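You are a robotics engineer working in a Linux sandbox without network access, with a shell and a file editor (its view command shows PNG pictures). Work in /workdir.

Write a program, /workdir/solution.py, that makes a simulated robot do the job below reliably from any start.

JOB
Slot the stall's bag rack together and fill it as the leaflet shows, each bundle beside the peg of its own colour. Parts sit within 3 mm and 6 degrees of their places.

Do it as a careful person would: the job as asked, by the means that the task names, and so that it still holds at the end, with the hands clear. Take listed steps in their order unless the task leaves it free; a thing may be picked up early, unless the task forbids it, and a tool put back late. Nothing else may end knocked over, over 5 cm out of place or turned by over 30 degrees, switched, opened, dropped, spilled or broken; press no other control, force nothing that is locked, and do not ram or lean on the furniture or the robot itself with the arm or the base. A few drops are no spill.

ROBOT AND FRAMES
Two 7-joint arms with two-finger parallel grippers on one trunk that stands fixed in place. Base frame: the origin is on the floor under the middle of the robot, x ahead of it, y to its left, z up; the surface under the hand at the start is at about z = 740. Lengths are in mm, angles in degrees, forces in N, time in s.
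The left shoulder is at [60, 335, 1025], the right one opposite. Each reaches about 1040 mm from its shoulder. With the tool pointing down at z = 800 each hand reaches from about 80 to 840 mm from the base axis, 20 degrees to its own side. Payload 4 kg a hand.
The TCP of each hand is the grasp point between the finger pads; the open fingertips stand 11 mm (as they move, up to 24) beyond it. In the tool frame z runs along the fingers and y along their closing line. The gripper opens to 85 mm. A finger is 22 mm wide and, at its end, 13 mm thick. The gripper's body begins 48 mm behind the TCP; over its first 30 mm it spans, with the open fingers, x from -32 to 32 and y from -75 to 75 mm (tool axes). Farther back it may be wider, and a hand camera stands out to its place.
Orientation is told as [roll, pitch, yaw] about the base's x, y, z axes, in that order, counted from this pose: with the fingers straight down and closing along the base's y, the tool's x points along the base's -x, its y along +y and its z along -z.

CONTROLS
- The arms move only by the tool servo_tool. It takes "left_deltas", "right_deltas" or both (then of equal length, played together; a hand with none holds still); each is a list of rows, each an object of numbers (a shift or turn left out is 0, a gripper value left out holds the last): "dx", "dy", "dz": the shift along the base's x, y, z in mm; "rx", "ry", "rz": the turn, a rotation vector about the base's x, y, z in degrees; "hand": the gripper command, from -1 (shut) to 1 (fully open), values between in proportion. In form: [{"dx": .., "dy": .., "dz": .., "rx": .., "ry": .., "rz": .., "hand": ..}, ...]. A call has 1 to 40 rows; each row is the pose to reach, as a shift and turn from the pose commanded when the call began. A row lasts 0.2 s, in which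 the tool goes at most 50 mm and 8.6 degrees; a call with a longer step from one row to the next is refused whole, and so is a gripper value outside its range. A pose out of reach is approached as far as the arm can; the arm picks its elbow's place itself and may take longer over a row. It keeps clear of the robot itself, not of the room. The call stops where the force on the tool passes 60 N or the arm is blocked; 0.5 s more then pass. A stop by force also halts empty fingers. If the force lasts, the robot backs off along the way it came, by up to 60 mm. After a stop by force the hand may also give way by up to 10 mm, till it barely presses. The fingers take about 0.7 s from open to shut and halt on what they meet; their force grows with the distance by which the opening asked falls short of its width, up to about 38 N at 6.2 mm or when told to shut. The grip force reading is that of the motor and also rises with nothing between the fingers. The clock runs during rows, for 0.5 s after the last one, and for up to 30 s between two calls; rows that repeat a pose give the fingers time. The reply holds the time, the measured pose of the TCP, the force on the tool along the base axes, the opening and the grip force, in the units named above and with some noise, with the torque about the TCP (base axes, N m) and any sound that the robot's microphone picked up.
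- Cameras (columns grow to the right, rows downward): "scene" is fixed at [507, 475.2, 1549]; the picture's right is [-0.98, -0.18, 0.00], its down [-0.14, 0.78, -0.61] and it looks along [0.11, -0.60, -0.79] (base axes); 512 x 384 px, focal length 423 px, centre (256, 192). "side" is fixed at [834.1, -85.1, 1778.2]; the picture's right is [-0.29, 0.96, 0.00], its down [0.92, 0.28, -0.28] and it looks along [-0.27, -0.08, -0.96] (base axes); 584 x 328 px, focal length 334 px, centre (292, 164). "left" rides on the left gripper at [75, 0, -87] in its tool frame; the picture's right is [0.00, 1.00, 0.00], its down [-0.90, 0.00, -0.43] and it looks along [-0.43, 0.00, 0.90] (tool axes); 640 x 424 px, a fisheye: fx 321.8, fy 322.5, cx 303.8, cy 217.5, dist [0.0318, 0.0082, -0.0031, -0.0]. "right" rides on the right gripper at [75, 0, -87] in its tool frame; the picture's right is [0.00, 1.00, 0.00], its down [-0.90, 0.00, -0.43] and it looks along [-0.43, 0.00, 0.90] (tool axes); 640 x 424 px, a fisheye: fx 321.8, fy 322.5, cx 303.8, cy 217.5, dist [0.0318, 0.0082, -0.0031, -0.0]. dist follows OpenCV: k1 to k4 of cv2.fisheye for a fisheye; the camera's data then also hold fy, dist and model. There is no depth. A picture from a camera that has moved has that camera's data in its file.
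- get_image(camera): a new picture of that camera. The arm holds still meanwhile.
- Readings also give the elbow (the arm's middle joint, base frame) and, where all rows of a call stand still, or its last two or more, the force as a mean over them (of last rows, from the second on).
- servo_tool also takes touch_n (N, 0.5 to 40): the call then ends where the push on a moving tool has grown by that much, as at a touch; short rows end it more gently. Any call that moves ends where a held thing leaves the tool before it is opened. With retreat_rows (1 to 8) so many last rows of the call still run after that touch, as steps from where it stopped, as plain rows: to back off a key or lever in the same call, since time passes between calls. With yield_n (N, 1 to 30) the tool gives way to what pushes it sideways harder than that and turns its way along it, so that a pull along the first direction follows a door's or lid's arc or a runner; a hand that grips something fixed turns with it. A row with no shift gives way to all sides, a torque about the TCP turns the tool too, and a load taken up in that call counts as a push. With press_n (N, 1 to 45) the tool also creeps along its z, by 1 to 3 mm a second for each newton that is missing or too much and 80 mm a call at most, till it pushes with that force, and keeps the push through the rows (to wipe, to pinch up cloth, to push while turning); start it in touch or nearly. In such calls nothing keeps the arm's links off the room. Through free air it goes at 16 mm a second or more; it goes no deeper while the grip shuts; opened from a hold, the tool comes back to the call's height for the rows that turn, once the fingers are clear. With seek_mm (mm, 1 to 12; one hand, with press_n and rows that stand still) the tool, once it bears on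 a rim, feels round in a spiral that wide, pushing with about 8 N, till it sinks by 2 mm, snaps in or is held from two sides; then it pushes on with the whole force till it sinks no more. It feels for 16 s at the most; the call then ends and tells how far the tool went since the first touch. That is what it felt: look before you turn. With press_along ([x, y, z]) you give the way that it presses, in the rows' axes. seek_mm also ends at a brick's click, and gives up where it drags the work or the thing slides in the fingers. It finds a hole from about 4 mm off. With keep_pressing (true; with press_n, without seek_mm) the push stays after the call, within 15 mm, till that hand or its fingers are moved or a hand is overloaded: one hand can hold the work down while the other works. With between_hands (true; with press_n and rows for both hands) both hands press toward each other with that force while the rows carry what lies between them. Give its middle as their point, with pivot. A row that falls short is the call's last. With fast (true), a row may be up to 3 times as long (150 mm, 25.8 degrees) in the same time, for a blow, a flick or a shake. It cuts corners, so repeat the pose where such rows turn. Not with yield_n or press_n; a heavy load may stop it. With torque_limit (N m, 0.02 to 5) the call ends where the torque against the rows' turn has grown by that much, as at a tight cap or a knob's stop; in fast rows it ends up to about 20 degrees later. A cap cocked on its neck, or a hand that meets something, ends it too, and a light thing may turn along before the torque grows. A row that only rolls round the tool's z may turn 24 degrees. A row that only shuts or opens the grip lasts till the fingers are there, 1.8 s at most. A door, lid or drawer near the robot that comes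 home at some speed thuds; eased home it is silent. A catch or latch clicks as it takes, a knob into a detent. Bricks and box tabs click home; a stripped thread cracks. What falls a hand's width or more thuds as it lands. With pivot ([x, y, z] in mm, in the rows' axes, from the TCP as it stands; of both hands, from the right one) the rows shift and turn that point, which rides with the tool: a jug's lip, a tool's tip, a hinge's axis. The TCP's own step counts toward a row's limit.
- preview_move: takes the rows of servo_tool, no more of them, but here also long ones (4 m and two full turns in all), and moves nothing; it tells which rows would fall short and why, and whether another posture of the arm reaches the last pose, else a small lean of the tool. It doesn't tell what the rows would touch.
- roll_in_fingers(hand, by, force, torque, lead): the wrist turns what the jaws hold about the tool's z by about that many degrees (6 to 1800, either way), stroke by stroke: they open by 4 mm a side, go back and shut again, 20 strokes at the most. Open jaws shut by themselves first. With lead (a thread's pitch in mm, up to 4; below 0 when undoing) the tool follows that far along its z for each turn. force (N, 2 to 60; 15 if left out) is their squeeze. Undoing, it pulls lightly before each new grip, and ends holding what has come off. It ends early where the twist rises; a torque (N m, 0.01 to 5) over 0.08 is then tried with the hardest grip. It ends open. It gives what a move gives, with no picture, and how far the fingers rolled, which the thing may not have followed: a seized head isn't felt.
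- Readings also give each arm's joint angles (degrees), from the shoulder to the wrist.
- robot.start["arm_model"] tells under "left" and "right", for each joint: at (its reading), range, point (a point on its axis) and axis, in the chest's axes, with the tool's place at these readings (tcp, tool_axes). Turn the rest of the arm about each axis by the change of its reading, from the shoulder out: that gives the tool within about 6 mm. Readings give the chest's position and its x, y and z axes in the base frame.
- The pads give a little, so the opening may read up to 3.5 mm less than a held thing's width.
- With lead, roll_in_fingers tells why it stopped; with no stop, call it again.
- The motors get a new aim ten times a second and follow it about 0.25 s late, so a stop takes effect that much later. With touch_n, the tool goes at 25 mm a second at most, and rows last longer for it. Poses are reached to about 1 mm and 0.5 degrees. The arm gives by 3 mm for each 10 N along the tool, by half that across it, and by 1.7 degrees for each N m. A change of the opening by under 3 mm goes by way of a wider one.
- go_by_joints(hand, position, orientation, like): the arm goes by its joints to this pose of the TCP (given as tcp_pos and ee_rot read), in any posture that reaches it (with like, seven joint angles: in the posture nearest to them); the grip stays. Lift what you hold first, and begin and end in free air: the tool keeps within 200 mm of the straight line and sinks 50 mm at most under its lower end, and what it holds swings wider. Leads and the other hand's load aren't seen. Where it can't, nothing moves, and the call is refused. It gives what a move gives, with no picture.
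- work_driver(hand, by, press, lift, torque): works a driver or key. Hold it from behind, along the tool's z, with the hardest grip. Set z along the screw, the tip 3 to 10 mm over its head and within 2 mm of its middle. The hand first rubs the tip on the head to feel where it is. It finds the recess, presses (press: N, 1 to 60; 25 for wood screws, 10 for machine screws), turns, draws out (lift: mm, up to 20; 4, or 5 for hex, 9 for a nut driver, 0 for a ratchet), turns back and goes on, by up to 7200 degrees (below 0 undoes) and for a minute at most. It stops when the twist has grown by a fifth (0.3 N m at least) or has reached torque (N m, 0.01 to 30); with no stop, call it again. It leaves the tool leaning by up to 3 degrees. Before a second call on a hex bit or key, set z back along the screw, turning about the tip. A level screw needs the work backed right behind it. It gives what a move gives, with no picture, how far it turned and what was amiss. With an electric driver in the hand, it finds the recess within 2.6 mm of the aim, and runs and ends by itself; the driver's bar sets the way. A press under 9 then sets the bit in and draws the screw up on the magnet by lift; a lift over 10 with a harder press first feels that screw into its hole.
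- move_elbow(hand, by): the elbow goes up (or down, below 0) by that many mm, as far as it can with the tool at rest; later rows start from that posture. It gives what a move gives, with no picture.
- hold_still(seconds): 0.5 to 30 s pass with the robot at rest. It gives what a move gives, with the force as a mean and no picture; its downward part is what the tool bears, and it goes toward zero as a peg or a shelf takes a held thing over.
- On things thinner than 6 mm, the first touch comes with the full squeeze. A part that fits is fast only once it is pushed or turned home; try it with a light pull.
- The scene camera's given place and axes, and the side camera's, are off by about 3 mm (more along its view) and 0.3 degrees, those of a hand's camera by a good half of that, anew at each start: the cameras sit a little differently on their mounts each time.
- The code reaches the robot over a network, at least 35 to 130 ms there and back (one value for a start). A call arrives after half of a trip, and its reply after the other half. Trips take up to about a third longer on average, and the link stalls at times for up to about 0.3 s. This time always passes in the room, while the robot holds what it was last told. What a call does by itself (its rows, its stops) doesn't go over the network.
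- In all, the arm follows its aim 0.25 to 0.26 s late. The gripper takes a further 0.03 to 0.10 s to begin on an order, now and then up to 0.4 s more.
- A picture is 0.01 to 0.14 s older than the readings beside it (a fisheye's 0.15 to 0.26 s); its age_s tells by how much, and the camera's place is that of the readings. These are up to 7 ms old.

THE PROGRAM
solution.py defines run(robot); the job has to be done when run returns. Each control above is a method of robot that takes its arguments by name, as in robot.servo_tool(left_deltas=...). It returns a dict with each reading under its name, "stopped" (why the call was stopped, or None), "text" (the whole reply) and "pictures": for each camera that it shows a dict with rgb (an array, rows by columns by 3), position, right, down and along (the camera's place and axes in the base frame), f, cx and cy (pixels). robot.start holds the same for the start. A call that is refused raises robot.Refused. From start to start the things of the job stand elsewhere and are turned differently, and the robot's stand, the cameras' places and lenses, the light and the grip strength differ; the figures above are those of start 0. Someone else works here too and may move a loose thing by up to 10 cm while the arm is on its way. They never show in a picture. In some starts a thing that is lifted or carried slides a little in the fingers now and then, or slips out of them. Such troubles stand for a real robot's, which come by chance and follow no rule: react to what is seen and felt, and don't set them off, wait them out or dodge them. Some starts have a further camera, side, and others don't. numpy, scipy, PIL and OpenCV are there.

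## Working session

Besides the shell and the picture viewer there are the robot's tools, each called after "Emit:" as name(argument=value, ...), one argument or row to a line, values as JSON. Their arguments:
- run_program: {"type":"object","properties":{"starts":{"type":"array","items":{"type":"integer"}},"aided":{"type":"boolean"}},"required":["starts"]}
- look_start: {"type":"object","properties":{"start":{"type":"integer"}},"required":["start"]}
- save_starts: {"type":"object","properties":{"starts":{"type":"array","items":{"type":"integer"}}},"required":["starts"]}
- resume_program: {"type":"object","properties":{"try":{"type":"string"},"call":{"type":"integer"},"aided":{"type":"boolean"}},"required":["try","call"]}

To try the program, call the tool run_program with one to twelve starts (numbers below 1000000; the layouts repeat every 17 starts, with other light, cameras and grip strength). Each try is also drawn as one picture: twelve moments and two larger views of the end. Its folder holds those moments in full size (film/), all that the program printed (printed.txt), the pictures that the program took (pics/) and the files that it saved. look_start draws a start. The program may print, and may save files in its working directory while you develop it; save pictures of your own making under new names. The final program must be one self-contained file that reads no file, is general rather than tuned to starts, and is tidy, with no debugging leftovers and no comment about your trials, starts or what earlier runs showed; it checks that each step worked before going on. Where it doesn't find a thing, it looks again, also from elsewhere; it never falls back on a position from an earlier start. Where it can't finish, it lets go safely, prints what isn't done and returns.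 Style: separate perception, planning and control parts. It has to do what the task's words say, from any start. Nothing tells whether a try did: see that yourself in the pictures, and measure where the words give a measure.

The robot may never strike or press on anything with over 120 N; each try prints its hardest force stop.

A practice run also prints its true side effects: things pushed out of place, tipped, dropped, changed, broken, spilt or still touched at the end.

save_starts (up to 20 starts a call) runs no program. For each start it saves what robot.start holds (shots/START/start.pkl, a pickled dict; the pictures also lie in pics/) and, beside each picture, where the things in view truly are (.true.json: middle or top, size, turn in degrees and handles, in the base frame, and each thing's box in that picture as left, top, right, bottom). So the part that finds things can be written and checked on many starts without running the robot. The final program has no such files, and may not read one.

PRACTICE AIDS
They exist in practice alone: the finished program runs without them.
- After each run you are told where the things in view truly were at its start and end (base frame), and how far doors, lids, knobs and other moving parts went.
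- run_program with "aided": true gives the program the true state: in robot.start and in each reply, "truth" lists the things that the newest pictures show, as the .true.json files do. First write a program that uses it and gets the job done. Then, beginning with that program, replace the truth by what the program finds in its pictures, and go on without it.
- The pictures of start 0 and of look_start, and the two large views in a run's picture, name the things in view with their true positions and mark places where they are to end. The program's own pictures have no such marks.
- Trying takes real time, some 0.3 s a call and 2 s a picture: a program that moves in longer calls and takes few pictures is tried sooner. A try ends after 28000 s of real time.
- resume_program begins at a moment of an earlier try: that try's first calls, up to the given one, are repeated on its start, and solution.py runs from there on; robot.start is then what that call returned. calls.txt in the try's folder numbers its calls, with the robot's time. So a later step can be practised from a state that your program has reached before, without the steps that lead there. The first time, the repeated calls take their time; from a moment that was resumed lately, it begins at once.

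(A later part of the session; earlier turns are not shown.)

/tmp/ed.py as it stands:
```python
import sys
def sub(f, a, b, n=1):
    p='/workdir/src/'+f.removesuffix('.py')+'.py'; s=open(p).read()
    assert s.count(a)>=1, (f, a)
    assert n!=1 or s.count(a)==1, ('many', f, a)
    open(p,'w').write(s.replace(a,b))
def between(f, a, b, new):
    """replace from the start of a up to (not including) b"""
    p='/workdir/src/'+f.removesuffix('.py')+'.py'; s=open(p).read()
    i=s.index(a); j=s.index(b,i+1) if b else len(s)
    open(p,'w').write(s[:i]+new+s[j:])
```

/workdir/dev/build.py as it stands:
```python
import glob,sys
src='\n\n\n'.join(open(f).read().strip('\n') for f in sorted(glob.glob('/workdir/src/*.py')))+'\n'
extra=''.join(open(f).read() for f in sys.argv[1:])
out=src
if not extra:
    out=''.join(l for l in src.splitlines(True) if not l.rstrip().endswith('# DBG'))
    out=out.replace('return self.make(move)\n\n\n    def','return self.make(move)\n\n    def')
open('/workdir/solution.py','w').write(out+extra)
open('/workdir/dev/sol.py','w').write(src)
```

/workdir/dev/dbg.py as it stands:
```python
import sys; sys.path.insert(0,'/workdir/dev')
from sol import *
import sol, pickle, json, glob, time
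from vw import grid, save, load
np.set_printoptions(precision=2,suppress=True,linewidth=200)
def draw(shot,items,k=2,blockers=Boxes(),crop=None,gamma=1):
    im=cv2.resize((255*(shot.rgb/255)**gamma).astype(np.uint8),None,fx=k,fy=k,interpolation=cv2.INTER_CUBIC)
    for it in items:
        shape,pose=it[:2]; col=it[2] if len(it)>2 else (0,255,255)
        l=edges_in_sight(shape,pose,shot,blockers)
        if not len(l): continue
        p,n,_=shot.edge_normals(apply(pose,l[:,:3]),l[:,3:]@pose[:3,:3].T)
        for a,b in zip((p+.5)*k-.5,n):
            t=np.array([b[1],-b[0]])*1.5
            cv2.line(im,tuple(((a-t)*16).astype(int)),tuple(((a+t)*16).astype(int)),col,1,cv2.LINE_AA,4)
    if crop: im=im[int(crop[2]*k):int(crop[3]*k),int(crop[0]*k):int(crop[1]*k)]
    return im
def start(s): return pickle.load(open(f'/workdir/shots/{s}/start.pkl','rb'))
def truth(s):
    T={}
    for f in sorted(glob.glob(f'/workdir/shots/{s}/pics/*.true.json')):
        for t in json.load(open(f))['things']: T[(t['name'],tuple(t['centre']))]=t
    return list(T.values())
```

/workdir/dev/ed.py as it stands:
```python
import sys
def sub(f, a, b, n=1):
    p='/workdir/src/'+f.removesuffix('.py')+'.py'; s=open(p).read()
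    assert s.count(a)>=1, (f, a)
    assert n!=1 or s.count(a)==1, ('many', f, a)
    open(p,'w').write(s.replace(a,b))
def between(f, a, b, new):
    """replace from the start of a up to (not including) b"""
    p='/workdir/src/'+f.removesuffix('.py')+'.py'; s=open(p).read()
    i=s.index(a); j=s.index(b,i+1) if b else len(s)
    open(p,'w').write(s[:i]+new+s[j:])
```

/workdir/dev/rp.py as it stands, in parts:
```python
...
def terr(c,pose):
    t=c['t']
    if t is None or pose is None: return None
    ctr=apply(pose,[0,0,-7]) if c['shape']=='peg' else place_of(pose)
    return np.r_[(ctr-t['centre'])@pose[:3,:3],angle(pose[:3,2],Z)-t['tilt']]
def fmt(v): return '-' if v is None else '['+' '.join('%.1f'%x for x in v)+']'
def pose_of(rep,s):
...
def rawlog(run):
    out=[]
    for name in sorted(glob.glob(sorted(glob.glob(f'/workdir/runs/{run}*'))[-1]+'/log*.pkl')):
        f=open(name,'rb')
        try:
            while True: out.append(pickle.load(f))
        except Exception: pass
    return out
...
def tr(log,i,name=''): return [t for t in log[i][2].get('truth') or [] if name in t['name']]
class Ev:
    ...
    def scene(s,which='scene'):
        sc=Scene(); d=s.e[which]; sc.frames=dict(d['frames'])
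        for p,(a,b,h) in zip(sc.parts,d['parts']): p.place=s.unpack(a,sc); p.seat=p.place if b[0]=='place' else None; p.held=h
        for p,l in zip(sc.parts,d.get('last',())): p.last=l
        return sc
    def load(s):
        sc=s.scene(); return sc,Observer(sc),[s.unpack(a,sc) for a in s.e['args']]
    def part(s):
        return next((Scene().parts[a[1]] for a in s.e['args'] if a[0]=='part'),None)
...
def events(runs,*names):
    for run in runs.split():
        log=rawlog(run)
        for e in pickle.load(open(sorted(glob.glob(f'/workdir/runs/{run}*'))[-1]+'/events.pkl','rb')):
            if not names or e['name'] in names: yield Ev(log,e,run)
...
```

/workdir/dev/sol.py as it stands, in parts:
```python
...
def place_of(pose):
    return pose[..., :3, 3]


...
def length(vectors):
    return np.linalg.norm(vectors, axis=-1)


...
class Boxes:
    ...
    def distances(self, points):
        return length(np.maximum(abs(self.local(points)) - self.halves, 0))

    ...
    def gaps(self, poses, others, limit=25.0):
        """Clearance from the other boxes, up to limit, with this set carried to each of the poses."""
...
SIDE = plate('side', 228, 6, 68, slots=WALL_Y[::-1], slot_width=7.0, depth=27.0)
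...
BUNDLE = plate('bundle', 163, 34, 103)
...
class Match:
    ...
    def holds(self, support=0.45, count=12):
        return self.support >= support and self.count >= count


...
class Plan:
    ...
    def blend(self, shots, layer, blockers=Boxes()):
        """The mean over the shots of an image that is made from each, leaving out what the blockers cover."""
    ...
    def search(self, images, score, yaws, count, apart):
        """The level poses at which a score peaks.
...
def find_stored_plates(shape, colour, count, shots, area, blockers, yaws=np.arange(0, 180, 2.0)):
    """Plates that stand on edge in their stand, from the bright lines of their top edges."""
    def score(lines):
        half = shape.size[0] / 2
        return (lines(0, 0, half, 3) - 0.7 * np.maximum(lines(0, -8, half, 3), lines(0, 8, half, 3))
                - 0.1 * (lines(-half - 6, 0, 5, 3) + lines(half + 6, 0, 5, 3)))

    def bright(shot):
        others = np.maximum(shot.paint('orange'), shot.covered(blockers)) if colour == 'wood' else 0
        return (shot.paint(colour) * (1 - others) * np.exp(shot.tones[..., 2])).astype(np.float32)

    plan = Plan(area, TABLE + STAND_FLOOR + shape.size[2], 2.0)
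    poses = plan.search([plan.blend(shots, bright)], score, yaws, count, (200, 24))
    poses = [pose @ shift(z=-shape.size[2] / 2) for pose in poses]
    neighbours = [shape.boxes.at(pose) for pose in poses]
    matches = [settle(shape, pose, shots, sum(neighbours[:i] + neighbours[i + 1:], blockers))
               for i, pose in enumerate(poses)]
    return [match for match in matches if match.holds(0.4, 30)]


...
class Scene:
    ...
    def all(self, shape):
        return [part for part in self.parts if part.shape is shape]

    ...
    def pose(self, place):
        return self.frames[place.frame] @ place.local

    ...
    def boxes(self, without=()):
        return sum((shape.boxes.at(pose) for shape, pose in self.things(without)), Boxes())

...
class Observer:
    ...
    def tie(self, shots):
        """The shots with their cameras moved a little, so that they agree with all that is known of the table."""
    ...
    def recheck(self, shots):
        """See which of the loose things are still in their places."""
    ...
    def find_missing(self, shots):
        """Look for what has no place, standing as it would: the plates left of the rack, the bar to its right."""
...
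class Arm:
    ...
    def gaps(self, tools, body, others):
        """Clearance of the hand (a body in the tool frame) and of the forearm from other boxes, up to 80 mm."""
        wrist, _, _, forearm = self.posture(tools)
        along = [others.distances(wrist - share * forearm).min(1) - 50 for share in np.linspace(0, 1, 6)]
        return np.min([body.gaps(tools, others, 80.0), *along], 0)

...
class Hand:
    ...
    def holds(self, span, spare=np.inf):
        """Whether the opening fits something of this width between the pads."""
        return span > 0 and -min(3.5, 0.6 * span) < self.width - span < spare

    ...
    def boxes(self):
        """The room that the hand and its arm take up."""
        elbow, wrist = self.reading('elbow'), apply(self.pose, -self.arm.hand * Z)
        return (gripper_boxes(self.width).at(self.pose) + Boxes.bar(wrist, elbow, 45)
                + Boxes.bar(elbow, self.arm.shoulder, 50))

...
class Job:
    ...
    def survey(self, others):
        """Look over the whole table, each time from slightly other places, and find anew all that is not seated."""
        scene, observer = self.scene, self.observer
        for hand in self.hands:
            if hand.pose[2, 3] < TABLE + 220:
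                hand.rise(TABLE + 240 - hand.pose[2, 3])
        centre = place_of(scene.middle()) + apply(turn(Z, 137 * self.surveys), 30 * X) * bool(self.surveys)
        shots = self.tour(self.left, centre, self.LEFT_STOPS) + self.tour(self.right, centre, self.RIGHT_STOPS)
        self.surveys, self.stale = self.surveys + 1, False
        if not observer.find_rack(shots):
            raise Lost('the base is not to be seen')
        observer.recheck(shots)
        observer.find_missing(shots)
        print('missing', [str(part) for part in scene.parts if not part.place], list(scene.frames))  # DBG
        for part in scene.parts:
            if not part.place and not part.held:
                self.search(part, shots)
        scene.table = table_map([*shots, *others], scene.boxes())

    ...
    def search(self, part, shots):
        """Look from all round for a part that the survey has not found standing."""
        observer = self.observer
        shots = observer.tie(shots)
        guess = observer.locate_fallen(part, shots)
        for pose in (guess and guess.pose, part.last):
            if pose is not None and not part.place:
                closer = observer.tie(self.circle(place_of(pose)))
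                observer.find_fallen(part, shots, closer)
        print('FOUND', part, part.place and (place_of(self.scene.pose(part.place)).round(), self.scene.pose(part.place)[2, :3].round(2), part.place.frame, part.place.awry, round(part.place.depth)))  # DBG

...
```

```bash
cd /workdir; python3 - <<'E'
import sys; sys.path.insert(0,'dev')
from ed import *
sub('35_find',"""    poses = plan.search([plan.blend(shots, bright)], score, yaws, count, (200, 24))
""","""    unknown = (blockers.distances(plan.points.reshape(-1, 3)).min(1) > 6).reshape(plan.points.shape[:2])
    poses = plan.search([plan.blend(shots, bright) * unknown], score, yaws, count, (200, 24))
""")
sub('35_find',"""    return [match for match in matches if match.holds(0.4, 30)]
""","""    return [match for match in matches if match.holds(0.4, 30) and shape.boxes.gaps(match.pose[None], blockers)[0] > -1]
""")
sub('70_job',"""        observer.recheck(shots)
        observer.find_missing(shots)
""","""        if self.surveys == 1:
            observer.find_missing(shots)
        else:
            observer.recheck(observer.tie(shots))
        shots = observer.tie(shots)
        observer.find_missing(shots)
""")
sub('70_job',"""        observer = self.observer
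        shots = observer.tie(shots)
        guess""","""        observer = self.observer
        guess""")
E
cat dev/wrap.py; ls dev; grep -n "shoved\|pressing" runs/025_start165*/dbg.txt | cut -c1-200
```

```text
import pickle, traceback, time
np.set_printoptions(precision=2, suppress=True, linewidth=200)
_run = run
EVENTS = []; CAP = [1150]
def _pack(v, scene):
    if isinstance(v, Shot): return ('shot', v._i, v.pose, v.robot_boxes.poses, v.robot_boxes.halves)
    if isinstance(v, Part): return ('part', scene.parts.index(v))
    if isinstance(v, Boxes): return ('boxes', v.poses, v.halves)
    if isinstance(v, Place): return ('place', dict(v.__dict__))
    if isinstance(v, Match): return ('match', dict(v.__dict__))
    if isinstance(v, Shape): return ('shape', v.name)
    if isinstance(v, list): return ('list', [_pack(x, scene) for x in v])
    return ('raw', copy.deepcopy(v))
def _snap(scene):
    return dict(frames=dict(scene.frames), parts=[(_pack(p.place, scene), _pack(p.seat, scene), p.held) for p in scene.parts], last=[p.last for p in scene.parts])
def _spy(index):
    init = Shot.__init__
    def shot_init(self, picture, *a, **k):
        init(self, picture, *a, **k); self._i = picture.get('_i')
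    Shot.__init__ = shot_init
    depth = [0]
    for name, f in list(vars(Observer).items()):
        if callable(f) and not name.startswith('_'):
            def g(self, *a, _f=f, _n=name, **k):
                e = None
                if depth[0] == 0:
                    e = dict(i=index(), name=_n, args=[_pack(x, self.scene) for x in a], kw={n: _pack(x, self.scene) for n, x in k.items()}, scene=_snap(self.scene))
                    EVENTS.append(e)
                depth[0] += 1
                try: r = _f(self, *a, **k)
                finally: depth[0] -= 1
                if e: e['after'] = _snap(self.scene)
                return r
            setattr(Observer, name, g)
class Recorder:
    def __init__(s, robot):
        s._r = robot; s.start = robot.start; s.Refused = robot.Refused; s.log = []; s.n = 0; s.f = open('log00.pkl', 'wb'); s._add(('start', {}, s._slim(robot.start)))
    def _add(s, e):
        pickle.dump(e, s.f); s.f.flush(); s.log.append(None)
        if s.f.tell() > 30e6: s.n += 1; s.f = open('log%02d.pkl' % s.n, 'wb')
    def _slim(s, rep):
        for k, p in (rep.get('pictures') or {}).items(): p['_i'] = (len(s.log), k)
        rep = dict(rep)
        if rep.get('pictures'):
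            rep['pictures'] = {k: dict(p, rgb=cv2.imencode('.png', np.asarray(p['rgb'], np.uint8), [cv2.IMWRITE_PNG_COMPRESSION, 1])[1]) for k, p in rep['pictures'].items()}
        return rep
    def __getattr__(s, name):
        def call(**kw):
            if len(s.log) > CAP[0]: CAP[0] += 40; raise RuntimeError('STOP')
            rep = getattr(s._r, name)(**kw)
            s._add((name, kw, s._slim(rep)))
            return rep
        return call
def run(robot):
    import builtins
    rec = Recorder(robot); out = open('dbg.txt', 'w')
    _spy(lambda: len(rec.log) - 1)
    def pr(*a, **k):
        builtins.print('[%d]' % (len(rec.log) - 1), *a, file=out, flush=True)
        if not str(a[0]).startswith(('  ', 'MOVE', 'missing')): builtins.print(*a)
    globals()['print'] = pr
    t0 = time.time()
    try:
        _run(rec)
    except Exception:
        pr('CRASH', traceback.format_exc()[-900:])
    finally:
        pr('real', round(time.time() - t0), 'cpu', round(time.process_time()), 'calls', len(rec.log))
        pickle.dump(EVENTS, open('events.pkl', 'wb'))
_e.py
acc.py
acc2.py
arm_model0.txt
b1.py
b2.py
b3.py
b4.py
b5.py
ba.py
ba2.py
ba3.py
bst.py
build.py
c1.py
c10.py
c11.py
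c12.py
c2.py
c3.py
c4.py
c5.py
c6.py
c7.py
c8.py
c9.py
cb.py
cb2.py
cb3.py
clean_a.py
cx.py
d.sh
d1.py
d2.py
dbg.py
drop.py
e1.py
e2.py
e3.py
e4.py
e5.py
e6.py
e7.py
e8.py
ed.py
f1.py
f2.py
f3.py
f4.py
fake.py
fall0.pkl
fall1.pkl
fall10.pkl
fall11.pkl
fall12.pkl
fall13.pkl
fall15.pkl
fall16.pkl
fall2.pkl
fall3.pkl
fall4.pkl
fall5.pkl
fall6.pkl
fall7.pkl
fall8.pkl
fall9.pkl
fl.py
g1.py
g2.py
g3.py
g4.py
g5.py
g6.py
g7.py
gp.py
inj.py
jb.py
k1.py
k10.py
k11.py
k12.py
k13.py
k2.py
k3.py
k4.py
k5.py
k6.py
k7.py
k8.py
k9.py
keep
lay0.pkl
lay1.pkl
lay10.pkl
lay11.pkl
lay12.pkl
lay13.pkl
lay14.pkl
lay15.pkl
lay16.pkl
lay2.pkl
lay3.pkl
lay4.pkl
lay5.pkl
lay6.pkl
lay7.pkl
lay8.pkl
lay9.pkl
lib0.py
mkev.py
mkset.py
moved.py
n.py
nr.py
nr2.py
nr3.py
nr4.py
o1.py
o2.py
o3.py
o4.py
o5.py
o6.py
p1.py
pg.py
plan1.py
plan2.py
plan3.py
plan4.py
pv.py
q0.py
q1.py
q2.py
q3.py
q4.py
q5.py
r1.py
r2.py
r3.py
r4.py
r5.py
r6.py
res.py
resw.py
rp.py
run_survey.py
s2.py
s3.py
sc.py
slides.py
sm1.py
sol.py
sol_010.py
src_bak1
src_bak10
src_bak11
src_bak2
src_bak3
src_bak4
src_bak5
src_bak6
src_bak7
src_bak8
src_bak9
sv.py
t1.py
t2.py
t3.py
t4.py
t9.py
v1.py
vw.py
w1.py
w2.py
w3.py
w4.py
w5.py
wrap.py
x1.py
x2.py
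x3.py
391:[631]    shoved [ 2. 29. -3.] [ 2. 39.  0.] False [-0.5  0.3 -0.5]
404:[679]    shoved [ -2. -34.  -3.] [ -1. -34.   0.] False [-0.9 -0.1 -0.6]
427:[771]    shoved [ -2. -39.  -2.] [ -1. -39.   0.] False [0.2 0.7 0.8]
439:[817]    shoved [-33.  21.  -3.] [-33.  21.   0.] False [1.1 0.2 1.2]
451:[864]    shoved [-37. -14.  -2.] [-37. -14.   0.] False [ 0.9 -1.  -0.6]
464:[915]    shoved [-29.  18.  -3.] [-29.  18.   0.] False [ 0.6 -0.9 -0.1]
476:[962]    shoved [-30.  24.  -2.] [-30.  25.   0.] False [0.9 0.  0.6]
```

```bash
cd /workdir/dev; cat > /tmp/a8.py <<'E'
import sys; sys.path.insert(0,'/workdir/dev')
from rp import *
log=rawlog('025_start165')
print(len(log))
for i,(n,k,rep) in enumerate(log):
    if n=='servo_tool' and i>540:
        s='left' if 'left_deltas' in k else 'right'
        r=k[s+'_deltas'][-1]
        if s=='right' and (rep['right_width']<3 or 25<rep['right_width']<36): print(i,s,len(k[s+'_deltas']),[round(r[a]) for a in('dx','dy','dz')],np.round(rep[s+'_tcp_pos']),rep[s+'_wrist_force'],rep[s+'_width'],(rep['stopped'] or '')[:30])
print([t for t in tr(log,0,'bundle')][:1])
E
OMP_NUM_THREADS=1 python3 /tmp/a8.py | cut -c1-150 | head -90
```

```text
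967
542 right 18 [1, 1, -75] [436. -67. 868.] [-0.1, 0.0, -2.9] 34.0 
545 right 3 [-1, -1, 0] [433. -68. 868.] [0.6, -0.8, -3.5] 34.0 
546 right 14 [0, 0, -16] [432. -67. 865.] [-0.1, -0.2, -2.9] 34.0 stopped in row 6 (right hand):
558 right 2 [0, 0, 0] [ 333. -452.  841.] [0.1, 0.2, 1.0] 34.1 
559 right 5 [0, 0, 10] [ 333. -452.  851.] [0.0, 0.1, -2.9] 34.1 
560 right 26 [37, 276, 150] [ 335. -437. 1001.] [-0.9, 0.5, -0.1] 0.1 stopped in row 9 (right hand):
600 right 2 [0, 0, 0] [ 484. -437.  837.] [0.2, -0.3, 0.2] 34.2 
601 right 12 [0, 0, 44] [ 485. -437.  883.] [-0.7, 0.1, -2.1] 34.2 
602 right 25 [-116, 298, 105] [ 368. -140.  988.] [-0.5, -0.1, -2.0] 34.2 
603 right 9 [-27, 69, -15] [342. -72. 972.] [0.2, -1.4, -3.0] 34.2 
605 right 3 [0, 1, 0] [343. -70. 974.] [0.0, 0.5, -3.3] 34.2 
608 right 10 [0, -2, -34] [344. -71. 940.] [-0.8, 0.2, -3.2] 34.2 
611 right 19 [-1, 0, -75] [342. -72. 867.] [-0.3, 0.0, -2.6] 34.2 stopped in row 18 (right hand)
614 right 3 [0, 0, 3] [343. -70. 870.] [-0.3, -0.5, -2.7] 34.2 
617 right 3 [-1, 0, 0] [343. -71. 871.] [0.7, 0.3, -3.0] 34.2 
618 right 15 [0, 0, -17] [340. -71. 868.] [0.5, 0.4, -2.8] 34.2 stopped in row 4 (right hand):
625 right 20 [52, -483, -60] [ 394. -555.  853.] [0.1, 0.1, 0.1] 0.3 
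627 right 3 [-1, 0, -3] [ 392. -554.  850.] [0.2, -0.1, 0.1] 0.3 
628 right 16 [0, 0, -61] [ 393. -554.  788.] [-0.9, -0.7, -0.7] 0.3 
629 right 9 [0, 0, -10] [ 392. -554.  780.] [0.7, 0.0, -0.5] 0.3 
630 right 3 [0, 0, 2] [ 393. -555.  782.] [0.0, -0.6, -0.9] 0.3 
631 right 11 [2, 39, 0] [ 394. -525.  781.] [-0.5, 0.3, -0.5] 0.3 stopped in row 8 (right hand):
632 right 4 [0, -8, 0] [ 393. -534.  781.] [-0.1, -0.1, -0.1] 0.3 
633 right 18 [0, 0, 70] [ 393. -535.  850.] [-0.3, -0.4, -0.4] 0.3 
634 right 29 [0, 0, 129] [ 393. -534.  981.] [-0.1, -0.5, 0.2] 0.3 
673 right 10 [-148, 130, -142] [ 402. -326.  851.] [-0.4, 0.1, -0.4] 0.0 
675 right 3 [0, 0, -4] [ 402. -325.  846.] [-0.6, -0.1, 0.2] 0.0 
676 right 16 [0, 0, -61] [ 401. -326.  787.] [-0.7, -0.8, -0.2] 0.0 
677 right 9 [0, 0, -10] [ 401. -326.  775.] [0.1, -0.4, 0.4] 0.0 
678 right 3 [0, 0, 2] [ 402. -326.  776.] [-1.2, -0.3, 0.1] 0.0 
679 right 10 [-1, -34, 0] [ 400. -359.  778.] [-0.9, -0.1, -0.6] 0.0 
680 right 4 [0, 8, 0] [ 402. -352.  777.] [-1.1, -0.1, -0.2] 0.0 
681 right 18 [0, 0, 70] [ 401. -352.  847.] [0.5, 0.3, 0.0] 0.0 
682 right 30 [0, 0, 133] [ 400. -352.  979.] [0.3, 0.2, 0.3] 0.0 
719 right 20 [-95, -56, -107] [ 430. -531.  893.] [-0.2, 0.3, -0.3] 0.0 
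720 right 10 [-36, -22, -42] [ 395. -554.  850.] [1.4, -0.8, 0.6] 0.0 
722 right 3 [-1, 0, -2] [ 392. -553.  847.] [-0.2, 0.4, 0.4] 0.0 
723 right 16 [0, 0, -61] [ 392. -552.  785.] [0.5, 0.0, 0.0] 0.0 
724 right 9 [0, 0, -10] [ 394. -551.  775.] [0.1, -0.3, -0.3] 0.0 
725 right 3 [0, 0, 2] [ 392. -552.  776.] [-0.2, -0.4, 0.6] 0.0 
726 right 18 [0, 0, 70] [ 393. -552.  846.] [-0.2, 0.0, 0.0] 0.0 
727 right 30 [0, 0, 133] [ 392. -552.  981.] [-0.2, -0.4, 0.6] 0.0 
765 right 9 [-125, 117, -147] [ 402. -356.  850.] [0.3, -0.6, 0.0] 0.0 
767 right 3 [-1, 1, -3] [ 400. -356.  847.] [0.6, 0.3, -0.3] 0.0 
768 right 16 [0, 0, -61] [ 401. -355.  787.] [0.3, 0.0, 0.4] 0.0 
769 right 9 [0, 0, -10] [ 400. -355.  778.] [-0.3, -0.6, 0.0] 0.0 
770 right 3 [0, 0, 2] [ 401. -356.  779.] [-0.8, 0.2, -1.0] 0.0 
771 right 11 [-1, -39, 0] [ 398. -394.  778.] [0.2, 0.7, 0.8] 0.0 
772 right 4 [0, 8, 0] [ 399. -387.  778.] [-0.5, 0.0, -0.2] 0.0 
773 right 18 [0, 0, 70] [ 399. -386.  848.] [0.4, -0.7, 0.5] 0.0 
774 right 30 [0, 0, 132] [ 400. -386.  981.] [-0.1, -0.2, -0.1] 0.0 
811 right 13 [-60, -22, -144] [ 465. -532.  853.] [-0.2, -0.3, -0.7] 0.4 
813 right 3 [0, 1, -3] [ 463. -530.  851.] [0.1, -0.7, 0.3] 0.4 
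814 right 16 [1, 0, -61] [ 463. -529.  789.] [0.0, 1.0, -0.3] 0.4 
815 right 9 [0, 0, -10] [ 463. -530.  779.] [-0.2, -1.2, 0.4] 0.4 
816 right 3 [0, 0, 2] [ 464. -529.  780.] [-1.1, -0.7, 0.1] 0.4 
817 right 11 [-33, 21, 0] [ 432. -508.  781.] [1.1, 0.2, 1.2] 0.4 
818 right 4 [7, -4, 0] [ 437. -512.  781.] [-0.1, -0.9, -0.3] 0.4 
819 right 18 [0, 0, 70] [ 436. -512.  851.] [-0.3, -0.3, 0.5] 0.4 
820 right 29 [0, 0, 129] [ 435. -513.  981.] [-1.3, -0.5, -0.1] 0.4 
858 right 24 [-78, 58, -140] [ 443. -448.  853.] [0.7, 0.0, -0.9] 0.0 
860 right 3 [1, 0, -2] [ 444. -446.  850.] [0.5, -0.8, 0.2] 0.0 
861 right 16 [0, 0, -60] [ 443. -446.  790.] [-0.1, -0.3, 0.1] 0.0 
862 right 9 [0, 0, -10] [ 445. -448.  780.] [-0.4, 0.4, -0.4] 0.0 
863 right 3 [0, 0, 2] [ 444. -448.  782.] [-0.4, 0.5, -0.4] 0.0 
864 right 11 [-37, -14, 0] [ 406. -462.  782.] [0.9, -1.0, -0.6] 0.0 
865 right 4 [8, 3, 0] [ 414. -458.  782.] [0.3, 0.1, 0.5] 0.0 
866 right 18 [0, 0, 70] [ 416. -458.  853.] [-0.6, -0.8, 0.3] 0.0 
867 right 29 [0, 0, 127] [ 415. -458.  979.] [0.3, 0.9, -0.5] 0.0 
909 right 16 [-85, -11, -139] [ 408. -523.  853.] [-0.3, -0.4, 0.3] 0.0 
911 right 3 [0, -1, -3] [ 407. -522.  850.] [-0.1, -0.3, -0.1] 0.0 
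912 right 16 [0, -1, -61] [ 407. -524.  789.] [-0.2, -0.4, -0.6] 0.0 
913 right 9 [0, 0, -10] [ 408. -524.  780.] [0.3, 0.1, 0.7] 0.0 
914 right 3 [0, 0, 2] [ 407. -523.  780.] [-0.5, -1.3, -0.1] 0.0 
915 right 10 [-29, 18, 0] [ 379. -506.  780.] [0.6, -0.9, -0.1] 0.0 
916 right 4 [7, -4, 0] [ 386. -510.  780.] [-0.1, 1.2, -0.8] 0.0 
917 right 18 [0, 0, 70] [ 386. -510.  851.] [-0.2, -0.1, 1.1] 0.0 
918 right 29 [0, 0, 129] [ 386. -510.  979.] [-0.2, -0.3, -0.1] 0.0 
956 right 15 [-90, -20, -137] [ 379. -520.  854.] [0.4, 0.0, 0.7] 0.0 
958 right 3 [0, -1, -3] [ 380. -521.  852.] [0.4, -0.3, -0.2] 0.0 
959 right 16 [0, 0, -61] [ 380. -522.  790.] [0.0, -0.2, -0.4] 0.0 
960 right 9 [0, 0, -10] [ 379. -523.  780.] [-0.3, 0.1, -0.5] 0.0 
961 right 3 [0, 0, 2] [ 380. -522.  782.] [0.6, -0.2, -0.8] 0.0 
962 right 11 [-30, 25, 0] [ 349. -497.  782.] [0.9, 0.0, 0.6] 0.0 
963 right 4 [6, -5, 0] [ 356. -502.  783.] [0.0, 0.9, -0.1] 0.0 
964 right 18 [0, 0, 70] [ 356. -503.  852.] [-0.3, 0.6, -0.5] 0.0 
966 right 8 [74, 43, 178] [ 429. -459. 1031.] [0.0, 0.0, 0.5] 0.0 
[{'name': 'orange bag bundle', 'centre': [481.0, -439.0, 791.0], 'size': [163.0, 34.0, 103.0], 'yaw': -73.0, 'tilt': 0, 'foot_top_z': [740.0, 843.0]}]
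```

```bash
cd /workdir; python3 - <<'E'
import sys; sys.path.insert(0,'dev')
from ed import *
sub('55_plan',"""            return None
        others, hand, found = scene.obstacles""","""            return None
        if part.shape is BUNDLE and abs(pose[2, 1]) > 0.98:            # lying flat, it is too wide to grip anywhere
            return None
        others, hand, found = scene.obstacles""")
E
rm -rf /tmp/slots; python3 dev/build.py dev/wrap.py; cat > /tmp/a9.py <<'E'
import sys; sys.path.insert(0,'/workdir/dev')
from rp import *
import time
sol.print=lambda *a,**k:None
for run in sys.argv[1:]:
  for e in list(events(run,'find_missing'))[:2 if '169' in run else 1]:
    sc,ob,args=e.load(); shots=args[0]; t0=time.process_time()
    ob.find_missing(shots); m1=[str(p) for p in sc.parts if not p.place]; t1=time.process_time()
    shots=ob.tie(shots); ob.find_missing(shots)
    ref=e.scene('after')
    print(run,e.i,m1,[str(p) for p in sc.parts if not p.place],round(t1-t0),round(time.process_time()-t1),
      [ (str(p),place_of(sc.pose(p.place)).round(),p.place.frame) for p in sc.all(SIDE) if p.place],
      max(min(length(place_of(sc.pose(p.place)-ref.pose(q.place))) for p in sc.all(q.shape) if p.place) for q in ref.parts if q.place).round(1))
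E
cd dev; export OMP_NUM_THREADS=1; (python3 /tmp/a9.py 025_start169 025_start153 025_start157 > /tmp/o1 2>&1 &  python3 /tmp/a9.py 025_start160 025_start163 025_start165 025_start167 > /tmp/o2 2>&1; wait); cat /tmp/o1 /tmp/o2
```

```text
025_start169 23 ['side'] [] 23 3 [('side', array([510., 223., 780.]), 'stand'), ('side', array([550., 223., 780.]), 'stand')] 0.0
025_start169 110 [] [] 3 2 [('side', array([511., 225., 779.]), 'stand'), ('side', array([550., 225., 779.]), 'stand')] 1.1
025_start153 23 [] [] 25 2 [('side', array([661., 123., 780.]), 'stand'), ('side', array([701., 124., 780.]), 'stand')] 0.0
025_start157 23 [] [] 23 2 [('side', array([660., 274., 780.]), 'stand'), ('side', array([700., 274., 780.]), 'stand')] 0.0
025_start160 23 [] [] 22 2 [('side', array([561., 224., 780.]), 'stand'), ('side', array([601., 224., 780.]), 'stand')] 0.0
025_start163 23 [] [] 23 2 [('side', array([611., 275., 780.]), 'stand'), ('side', array([650., 275., 780.]), 'stand')] 0.0
025_start165 23 [] [] 22 2 [('side', array([510., 176., 780.]), 'stand'), ('side', array([550., 176., 780.]), 'stand')] 0.0
025_start167 23 [] [] 20 2 [('side', array([560., 226., 780.]), 'stand'), ('side', array([600., 226., 780.]), 'stand')] 0.0
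```

Emit:
run_program(
  starts=[171,173,176,179,181,183,185],
)

```text
start 171: the program ran to its end; ended at 1373 s after 635 calls; force stops 0; side effects: none; picture: runs/026_start171/film.png
truly, at the start (base frame, mm): rack base middle [610.0, 58.0, 751.0], turned -90.0 degrees; cross wall middle [460.0, 325.0, 778.0], turned -90.0 degrees; cross wall middle [500.0, 325.0, 778.0], turned -90.0 degrees; cross wall middle [540.0, 325.0, 778.0], turned -90.0 degrees; cross wall middle [580.0, 325.0, 778.0], turned -90.0 degrees; cross wall middle [620.0, 314.0, 778.0], turned -90.0 degrees; slotted side middle [660.0, 325.0, 780.0], turned -90.0 degrees; slotted side middle [700.0, 325.0, 780.0], turned -90.0 degrees; stall sign middle [742.0, 325.0, 781.0], turned -90.0 degrees; sign post middle [671.0, -120.0, 816.0], turned -90.0 degrees; sign post middle [723.0, -120.0, 816.0], turned -90.0 degrees; orange bag bundle middle [629.0, -330.0, 791.0], turned -96.0 degrees; orange marker peg middle [500.0, -161.0, 749.0], turned -144.0 degrees; purple bag bundle middle [473.0, -255.0, 791.0], turned -90.0 degrees; purple marker peg middle [641.0, -197.0, 757.0], turned 123.0 degrees; green bag bundle middle [805.0, -259.0, 791.0], turned -133.0 degrees
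truly, at the end (base frame, mm): rack base middle [607.0, 57.0, 751.0], turned -91.0 degrees; cross wall middle [594.0, 73.0, 794.0], turned 89.0 degrees; cross wall middle [642.0, 72.0, 794.0], turned -91.0 degrees; cross wall middle [546.0, 74.0, 794.0], turned -91.0 degrees; cross wall middle [498.0, 75.0, 794.0], turned 89.0 degrees; cross wall middle [690.0, 71.0, 794.0], turned -91.0 degrees; slotted side middle [593.0, -16.0, 782.0], turned -1.0 degrees; slotted side middle [595.0, 161.0, 782.0], turned 179.0 degrees; stall sign middle [726.0, 69.0, 885.0], turned -91.0 degrees; sign post middle [727.0, 129.0, 818.0], turned -91.0 degrees; sign post middle [725.0, 10.0, 818.0], turned -91.0 degrees; orange bag bundle middle [523.0, 75.0, 813.0], turned 89.0 degrees; orange marker peg middle [520.0, -49.0, 765.0], turned -139.0 degrees; purple bag bundle middle [572.0, 74.0, 813.0], turned 89.0 degrees; purple marker peg middle [568.0, -49.0, 765.0], turned -58.0 degrees; green bag bundle middle [619.0, 72.0, 813.0], turned -91.0 degrees
Setback: the green peg is not where it was
Done: the rack is built and filled.
real 1464 cpu 306 calls 636

start 173: the program ran to its end; ended at 1378 s after 622 calls; force stops 0; side effects: none; picture: runs/026_start173/film.png
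truly, at the start (base frame, mm): rack base middle [533.0, 59.0, 751.0], turned -94.0 degrees; cross wall middle [410.0, 325.0, 778.0], turned -90.0 degrees; cross wall middle [450.0, 325.0, 778.0], turned -90.0 degrees; cross wall middle [490.0, 325.0, 778.0], turned -90.0 degrees; cross wall middle [530.0, 325.0, 778.0], turned -90.0 degrees; cross wall middle [570.0, 325.0, 778.0], turned -90.0 degrees; slotted side middle [610.0, 325.0, 780.0], turned -90.0 degrees; slotted side middle [650.0, 325.0, 780.0], turned -90.0 degrees; stall sign middle [692.0, 325.0, 781.0], turned -90.0 degrees; sign post middle [621.0, -120.0, 816.0], turned -90.0 degrees; sign post middle [673.0, -120.0, 816.0], turned -90.0 degrees; orange bag bundle middle [610.0, -249.0, 791.0], turned 36.0 degrees; orange marker peg middle [465.0, -120.0, 763.0], turned -90.0 degrees; purple bag bundle middle [423.0, -255.0, 791.0], turned -90.0 degrees; purple marker peg middle [569.0, -120.0, 763.0], turned -90.0 degrees; green bag bundle middle [784.0, -231.0, 791.0], turned -91.0 degrees
truly, at the end (base frame, mm): rack base middle [532.0, 58.0, 751.0], turned -95.0 degrees; cross wall middle [425.0, 81.0, 794.0], turned -95.0 degrees; cross wall middle [472.0, 77.0, 794.0], turned 85.0 degrees; cross wall middle [520.0, 73.0, 794.0], turned -95.0 degrees; cross wall middle [616.0, 66.0, 794.0], turned -95.0 degrees; cross wall middle [568.0, 70.0, 794.0], turned -95.0 degrees; slotted side middle [513.0, -15.0, 782.0], turned 175.0 degrees; slotted side middle [528.0, 162.0, 782.0], turned -5.0 degrees; stall sign middle [652.0, 62.0, 885.0], turned 85.0 degrees; sign post middle [657.0, 122.0, 818.0], turned -95.0 degrees; sign post middle [647.0, 3.0, 818.0], turned -95.0 degrees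; orange bag bundle middle [448.0, 80.0, 813.0], turned 85.0 degrees; orange marker peg middle [438.0, -42.0, 765.0], turned 55.0 degrees; purple bag bundle middle [495.0, 77.0, 813.0], turned 85.0 degrees; purple marker peg middle [486.0, -46.0, 765.0], turned 41.0 degrees; green bag bundle middle [546.0, 73.0, 813.0], turned -95.0 degrees
LOST side width 0.0 at [610. 351. 842.]
Setback: the side slipped out
FOUND side (array([611., 326., 779.]), array([0., 0., 1.]), 'stand', False, 16)
LOST side width 0.3 at [493. -11. 880.]
Setback: the side slipped out
FOUND side (array([514., -36., 765.]), array([-0., -1., -0.]), 'table', True, 0)
Done: the rack is built and filled.
real 1521 cpu 349 calls 623

start 176: the program ran to its end; ended at 1346 s after 650 calls; force stops 0; side effects: none; picture: runs/026_start176/film.png
truly, at the start (base frame, mm): rack base middle [620.0, -88.0, 751.0], turned -90.0 degrees; cross wall middle [510.0, 175.0, 778.0], turned -90.0 degrees; cross wall middle [550.0, 175.0, 778.0], turned -90.0 degrees; cross wall middle [590.0, 175.0, 778.0], turned -90.0 degrees; cross wall middle [630.0, 175.0, 778.0], turned -90.0 degrees; cross wall middle [670.0, 175.0, 778.0], turned -90.0 degrees; slotted side middle [710.0, 175.0, 780.0], turned -90.0 degrees; slotted side middle [750.0, 175.0, 780.0], turned -90.0 degrees; stall sign middle [792.0, 175.0, 781.0], turned -90.0 degrees; sign post middle [721.0, -270.0, 816.0], turned -90.0 degrees; sign post middle [773.0, -270.0, 816.0], turned -90.0 degrees; orange bag bundle middle [705.0, -397.0, 791.0], turned -94.0 degrees; orange marker peg middle [565.0, -270.0, 763.0], turned -90.0 degrees; purple bag bundle middle [527.0, -395.0, 791.0], turned 104.0 degrees; purple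 marker peg middle [670.0, -232.0, 749.0], turned 1.0 degrees; green bag bundle middle [836.0, -358.0, 791.0], turned -165.0 degrees
truly, at the end (base frame, mm): rack base middle [620.0, -88.0, 751.0], turned -90.0 degrees; cross wall middle [511.0, -74.0, 794.0], turned -90.0 degrees; cross wall middle [559.0, -73.0, 794.0], turned 90.0 degrees; cross wall middle [703.0, -72.0, 794.0], turned -90.0 degrees; cross wall middle [607.0, -73.0, 794.0], turned 90.0 degrees; cross wall middle [655.0, -73.0, 794.0], turned 90.0 degrees; slotted side middle [607.0, 16.0, 782.0], turned 0.0 degrees; slotted side middle [607.0, -161.0, 782.0], turned 0.0 degrees; stall sign middle [738.0, -73.0, 885.0], turned -90.0 degrees; sign post middle [738.0, -132.0, 818.0], turned -90.0 degrees; sign post middle [738.0, -13.0, 818.0], turned -90.0 degrees; orange bag bundle middle [536.0, -73.0, 813.0], turned 90.0 degrees; orange marker peg middle [535.0, -195.0, 765.0], turned -45.0 degrees; purple bag bundle middle [584.0, -73.0, 813.0], turned -90.0 degrees; purple marker peg middle [583.0, -194.0, 765.0], turned 100.0 degrees; green bag bundle middle [631.0, -73.0, 813.0], turned -90.0 degrees
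Setback: the purple peg had to be laid down
OFF orange bundle [ 1.3  2.   0.2 -0.  -0.   0.1]
Done: the rack is built and filled.
real 1444 cpu 279 calls 651

start 179: the program ran to its end; ended at 1101 s after 519 calls; force stops 0; side effects: none; picture: runs/026_start179/film.png
truly, at the start (base frame, mm): rack base middle [559.0, -36.0, 751.0], turned -93.0 degrees; cross wall middle [460.0, 225.0, 778.0], turned -90.0 degrees; cross wall middle [500.0, 225.0, 778.0], turned -90.0 degrees; cross wall middle [540.0, 225.0, 778.0], turned -90.0 degrees; cross wall middle [580.0, 225.0, 778.0], turned -90.0 degrees; cross wall middle [620.0, 225.0, 778.0], turned -90.0 degrees; slotted side middle [660.0, 225.0, 780.0], turned -90.0 degrees; slotted side middle [700.0, 225.0, 780.0], turned -90.0 degrees; stall sign middle [742.0, 225.0, 781.0], turned -90.0 degrees; sign post middle [671.0, -220.0, 816.0], turned -90.0 degrees; sign post middle [723.0, -220.0, 816.0], turned -90.0 degrees; orange bag bundle middle [643.0, -368.0, 791.0], turned -58.0 degrees; orange marker peg middle [515.0, -220.0, 763.0], turned -90.0 degrees; purple bag bundle middle [478.0, -372.0, 791.0], turned 93.0 degrees; purple marker peg middle [619.0, -220.0, 763.0], turned -90.0 degrees; green bag bundle middle [840.0, -336.0, 791.0], turned 84.0 degrees
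truly, at the end (base frame, mm): rack base middle [557.0, -36.0, 751.0], turned -93.0 degrees; cross wall middle [545.0, -20.0, 794.0], turned 87.0 degrees; cross wall middle [593.0, -22.0, 794.0], turned -93.0 degrees; cross wall middle [641.0, -24.0, 794.0], turned 87.0 degrees; cross wall middle [497.0, -17.0, 794.0], turned -93.0 degrees; cross wall middle [449.0, -15.0, 794.0], turned -93.0 degrees; slotted side middle [541.0, -108.0, 782.0], turned -3.0 degrees; slotted side middle [549.0, 68.0, 782.0], turned 177.0 degrees; stall sign middle [677.0, -26.0, 885.0], turned -93.0 degrees; sign post middle [679.0, 33.0, 818.0], turned -92.0 degrees; sign post middle [674.0, -86.0, 818.0], turned 88.0 degrees; orange bag bundle middle [473.0, -16.0, 813.0], turned 87.0 degrees; orange marker peg middle [467.0, -138.0, 765.0], turned 43.0 degrees; purple bag bundle middle [521.0, -19.0, 813.0], turned -93.0 degrees; purple marker peg middle [515.0, -141.0, 765.0], turned 43.0 degrees; green bag bundle middle [570.0, -22.0, 813.0], turned -93.0 degrees
Done: the rack is built and filled.
real 1156 cpu 179 calls 520

start 181: the program ran to its end; ended at 1347 s after 653 calls; force stops 0; side effects: none; picture: runs/026_start181/film.png
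truly, at the start (base frame, mm): rack base middle [481.0, -88.0, 751.0], turned -90.0 degrees; cross wall middle [360.0, 175.0, 778.0], turned -90.0 degrees; cross wall middle [400.0, 175.0, 778.0], turned -90.0 degrees; cross wall middle [440.0, 175.0, 778.0], turned -90.0 degrees; cross wall middle [480.0, 175.0, 778.0], turned -90.0 degrees; cross wall middle [520.0, 175.0, 778.0], turned -90.0 degrees; slotted side middle [560.0, 175.0, 780.0], turned -90.0 degrees; slotted side middle [600.0, 175.0, 780.0], turned -90.0 degrees; stall sign middle [642.0, 175.0, 781.0], turned -90.0 degrees; sign post middle [571.0, -270.0, 816.0], turned -90.0 degrees; sign post middle [623.0, -270.0, 816.0], turned -90.0 degrees; orange bag bundle middle [585.0, -411.0, 791.0], turned -92.0 degrees; orange marker peg middle [415.0, -270.0, 763.0], turned -90.0 degrees; purple bag bundle middle [345.0, -422.0, 791.0], turned -86.0 degrees; purple marker peg middle [519.0, -270.0, 763.0], turned -90.0 degrees; green bag bundle middle [665.0, -432.0, 791.0], turned -80.0 degrees
truly, at the end (base frame, mm): rack base middle [481.0, -88.0, 751.0], turned -90.0 degrees; cross wall middle [516.0, -73.0, 794.0], turned 90.0 degrees; cross wall middle [564.0, -73.0, 794.0], turned 90.0 degrees; cross wall middle [373.0, -73.0, 794.0], turned -90.0 degrees; cross wall middle [420.0, -73.0, 794.0], turned 90.0 degrees; cross wall middle [468.0, -73.0, 794.0], turned -90.0 degrees; slotted side middle [468.0, -162.0, 782.0], turned 0.0 degrees; slotted side middle [469.0, 15.0, 782.0], turned 180.0 degrees; stall sign middle [600.0, -74.0, 885.0], turned -90.0 degrees; sign post middle [600.0, -133.0, 818.0], turned 90.0 degrees; sign post middle [600.0, -13.0, 818.0], turned -90.0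 degrees; orange bag bundle middle [397.0, -74.0, 813.0], turned 90.0 degrees; orange marker peg middle [396.0, -195.0, 765.0], turned 180.0 degrees; purple bag bundle middle [446.0, -74.0, 813.0], turned -90.0 degrees; purple marker peg middle [444.0, -195.0, 765.0], turned 45.0 degrees; green bag bundle middle [493.0, -74.0, 813.0], turned 90.0 degrees
Setback: the red peg had to be laid down
LOST purple bundle width 0.2 at [ 348. -409. 1003.]
Setback: the purple bundle slipped out
OFF purple bundle [ 2.6  0.8  0.1 -0.  -0.  -0.1]
OFF purple bundle [ 2.1  1.2  0.3 -0.   0.  -0.1]
Done: the rack is built and filled.
real 1407 cpu 257 calls 654

start 183: the program ran to its end; ended at 1106 s after 539 calls; force stops 0; side effects: none; picture: runs/026_start183/film.png
truly, at the start (base frame, mm): rack base middle [543.0, -54.0, 751.0], turned 90.0 degrees; cross wall middle [360.0, 225.0, 778.0], turned -90.0 degrees; cross wall middle [400.0, 225.0, 778.0], turned -90.0 degrees; cross wall middle [440.0, 225.0, 778.0], turned -90.0 degrees; cross wall middle [480.0, 222.0, 778.0], turned -89.0 degrees; cross wall middle [520.0, 225.0, 778.0], turned -90.0 degrees; slotted side middle [560.0, 225.0, 780.0], turned -90.0 degrees; slotted side middle [600.0, 225.0, 780.0], turned -90.0 degrees; stall sign middle [642.0, 225.0, 781.0], turned -90.0 degrees; sign post middle [571.0, -220.0, 816.0], turned -90.0 degrees; sign post middle [623.0, -220.0, 816.0], turned -90.0 degrees; orange bag bundle middle [513.0, -357.0, 791.0], turned -91.0 degrees; orange marker peg middle [415.0, -220.0, 763.0], turned -90.0 degrees; purple bag bundle middle [388.0, -381.0, 791.0], turned -94.0 degrees; purple marker peg middle [519.0, -220.0, 763.0], turned -90.0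 degrees; green bag bundle middle [750.0, -295.0, 791.0], turned 174.0 degrees
truly, at the end (base frame, mm): rack base middle [543.0, -55.0, 751.0], turned 90.0 degrees; cross wall middle [604.0, -70.0, 794.0], turned 90.0 degrees; cross wall middle [652.0, -70.0, 794.0], turned 90.0 degrees; cross wall middle [556.0, -70.0, 794.0], turned 90.0 degrees; cross wall middle [508.0, -70.0, 794.0], turned 90.0 degrees; cross wall middle [460.0, -71.0, 794.0], turned -90.0 degrees; slotted side middle [556.0, 19.0, 782.0], turned 0.0 degrees; slotted side middle [557.0, -158.0, 782.0], turned -180.0 degrees; stall sign middle [424.0, -70.0, 885.0], turned -90.0 degrees; sign post middle [424.0, -10.0, 818.0], turned -90.0 degrees; sign post middle [424.0, -130.0, 818.0], turned -90.0 degrees; orange bag bundle middle [628.0, -69.0, 813.0], turned -90.0 degrees; orange marker peg middle [627.0, 53.0, 765.0], turned -75.0 degrees; purple bag bundle middle [580.0, -70.0, 813.0], turned -90.0 degrees; purple marker peg middle [580.0, 53.0, 765.0], turned 105.0 degrees; green bag bundle middle [532.0, -70.0, 813.0], turned 90.0 degrees
Done: the rack is built and filled.
real 1210 cpu 208 calls 540

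start 185: the program ran to its end; ended at 1269 s after 585 calls; force stops 0; side effects: none; picture: runs/026_start185/film.png
truly, at the start (base frame, mm): rack base middle [638.0, 8.0, 751.0], turned -90.0 degrees; cross wall middle [510.0, 275.0, 778.0], turned -90.0 degrees; cross wall middle [550.0, 275.0, 778.0], turned -90.0 degrees; cross wall middle [588.0, 270.0, 778.0], turned -90.0 degrees; cross wall middle [630.0, 275.0, 778.0], turned -90.0 degrees; cross wall middle [670.0, 275.0, 778.0], turned -90.0 degrees; slotted side middle [710.0, 275.0, 780.0], turned -90.0 degrees; slotted side middle [750.0, 275.0, 780.0], turned -90.0 degrees; stall sign middle [792.0, 275.0, 781.0], turned -90.0 degrees; sign post middle [721.0, -170.0, 816.0], turned -90.0 degrees; sign post middle [773.0, -170.0, 816.0], turned -90.0 degrees; orange bag bundle middle [686.0, -316.0, 791.0], turned -107.0 degrees; orange marker peg middle [565.0, -170.0, 763.0], turned -90.0 degrees; purple bag bundle middle [508.0, -322.0, 791.0], turned 77.0 degrees; purple marker peg middle [669.0, -170.0, 763.0], turned -90.0 degrees; green bag bundle middle [829.0, -316.0, 791.0], turned 76.0 degrees
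truly, at the end (base frame, mm): rack base middle [638.0, 8.0, 751.0], turned -90.0 degrees; cross wall middle [720.0, 24.0, 794.0], turned 90.0 degrees; cross wall middle [528.0, 23.0, 794.0], turned 90.0 degrees; cross wall middle [576.0, 24.0, 794.0], turned 90.0 degrees; cross wall middle [624.0, 23.0, 794.0], turned 90.0 degrees; cross wall middle [672.0, 24.0, 794.0], turned -90.0 degrees; slotted side middle [625.0, -65.0, 782.0], turned -180.0 degrees; slotted side middle [625.0, 112.0, 782.0], turned -180.0 degrees; stall sign middle [756.0, 23.0, 885.0], turned -90.0 degrees; sign post middle [757.0, -37.0, 818.0], turned -90.0 degrees; sign post middle [757.0, 83.0, 818.0], turned -90.0 degrees; orange bag bundle middle [551.0, 23.0, 813.0], turned 90.0 degrees; orange marker peg middle [553.0, -99.0, 765.0], turned 30.0 degrees; purple bag bundle middle [601.0, 23.0, 813.0], turned 89.0 degrees; purple marker peg middle [601.0, -99.0, 765.0], turned 45.0 degrees; green bag bundle middle [648.0, 24.0, 813.0], turned -90.0 degrees
Setback: the green peg has moved
Setback: the green peg has moved
Setback: the green peg has moved
Setback: the red bundle is not where it was
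Setback: the fingers met something on their way to the purple bundle
Done: the rack is built and filled.
real 1373 cpu 299 calls 586
```

```bash
cd /workdir; ls runs/026_start171 runs/026_start171/film; cat dev/acc.py; grep -n "Setback\|LOST\|OFF\|FOUND" runs/026_start185/dbg.txt | cut -c1-170
```

```text
runs/026_start171:
calls.txt
dbg.txt
events.pkl
film
film.png
log00.pkl
log01.pkl
log02.pkl
log03.pkl
pics
printed.txt
solution.py

runs/026_start171/film:
00_0s.png
01_49s.png
02_105s.png
03_171s.png
04_243s.png
05_309s.png
06_433s.png
07_541s.png
08_771s.png
09_1093s.png
10_1213s.png
11_1373s.png
from rp import *
import re
print(BUNDLE.size,WALL.size,SIDE.size,GROOVE_X,BAY_Y,WALL_Y)
for run in sys.argv[1].split():
    log=rawlog(run); T={}
    for e in log[-40:]:
        t=e[2].get('truth')
        if t and len(t)>=len(T): T=t
    g=lambda n:[t for t in T if n in t['name']]
    b=g('rack base')[0]; sides=g('slotted side'); W=g('cross wall'); 
    sg=g('stall sign')[0]['centre']
    o=np.mean([s['centre'] for s in sides],0); yv=np.array(sg)-o; yv[2]=0; yaw=b['yaw']; ax=np.array([np.cos(np.radians(yaw)),np.sin(np.radians(yaw)),0]); ay=np.cross(Z,ax)
    if ay@yv<0: ay=-ay; ax=-ax
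    loc=lambda t:np.array([(t['centre']-o)@ax,(t['centre']-o)@ay])
    near=lambda v,L:min((v-l for l in L),key=abs)
    print(run,'walls',' '.join('%.1f'%loc(t)[0] for t in W),'| sign %.1f'%loc(g('stall sign')[0])[0],'| bundles',' '.join('%.1f/%.1f'%(loc(t)[0],near(loc(t)[1],BAY_Y)) for t in g('bundle')))
128:[208] Setback: the green peg has moved
185:[289] Setback: the green peg has moved
188:[292] Setback: the green peg has moved
267:[395] Setback: the red bundle is not where it was
331:[497] Setback: the fingers met something on their way to the purple bundle
```

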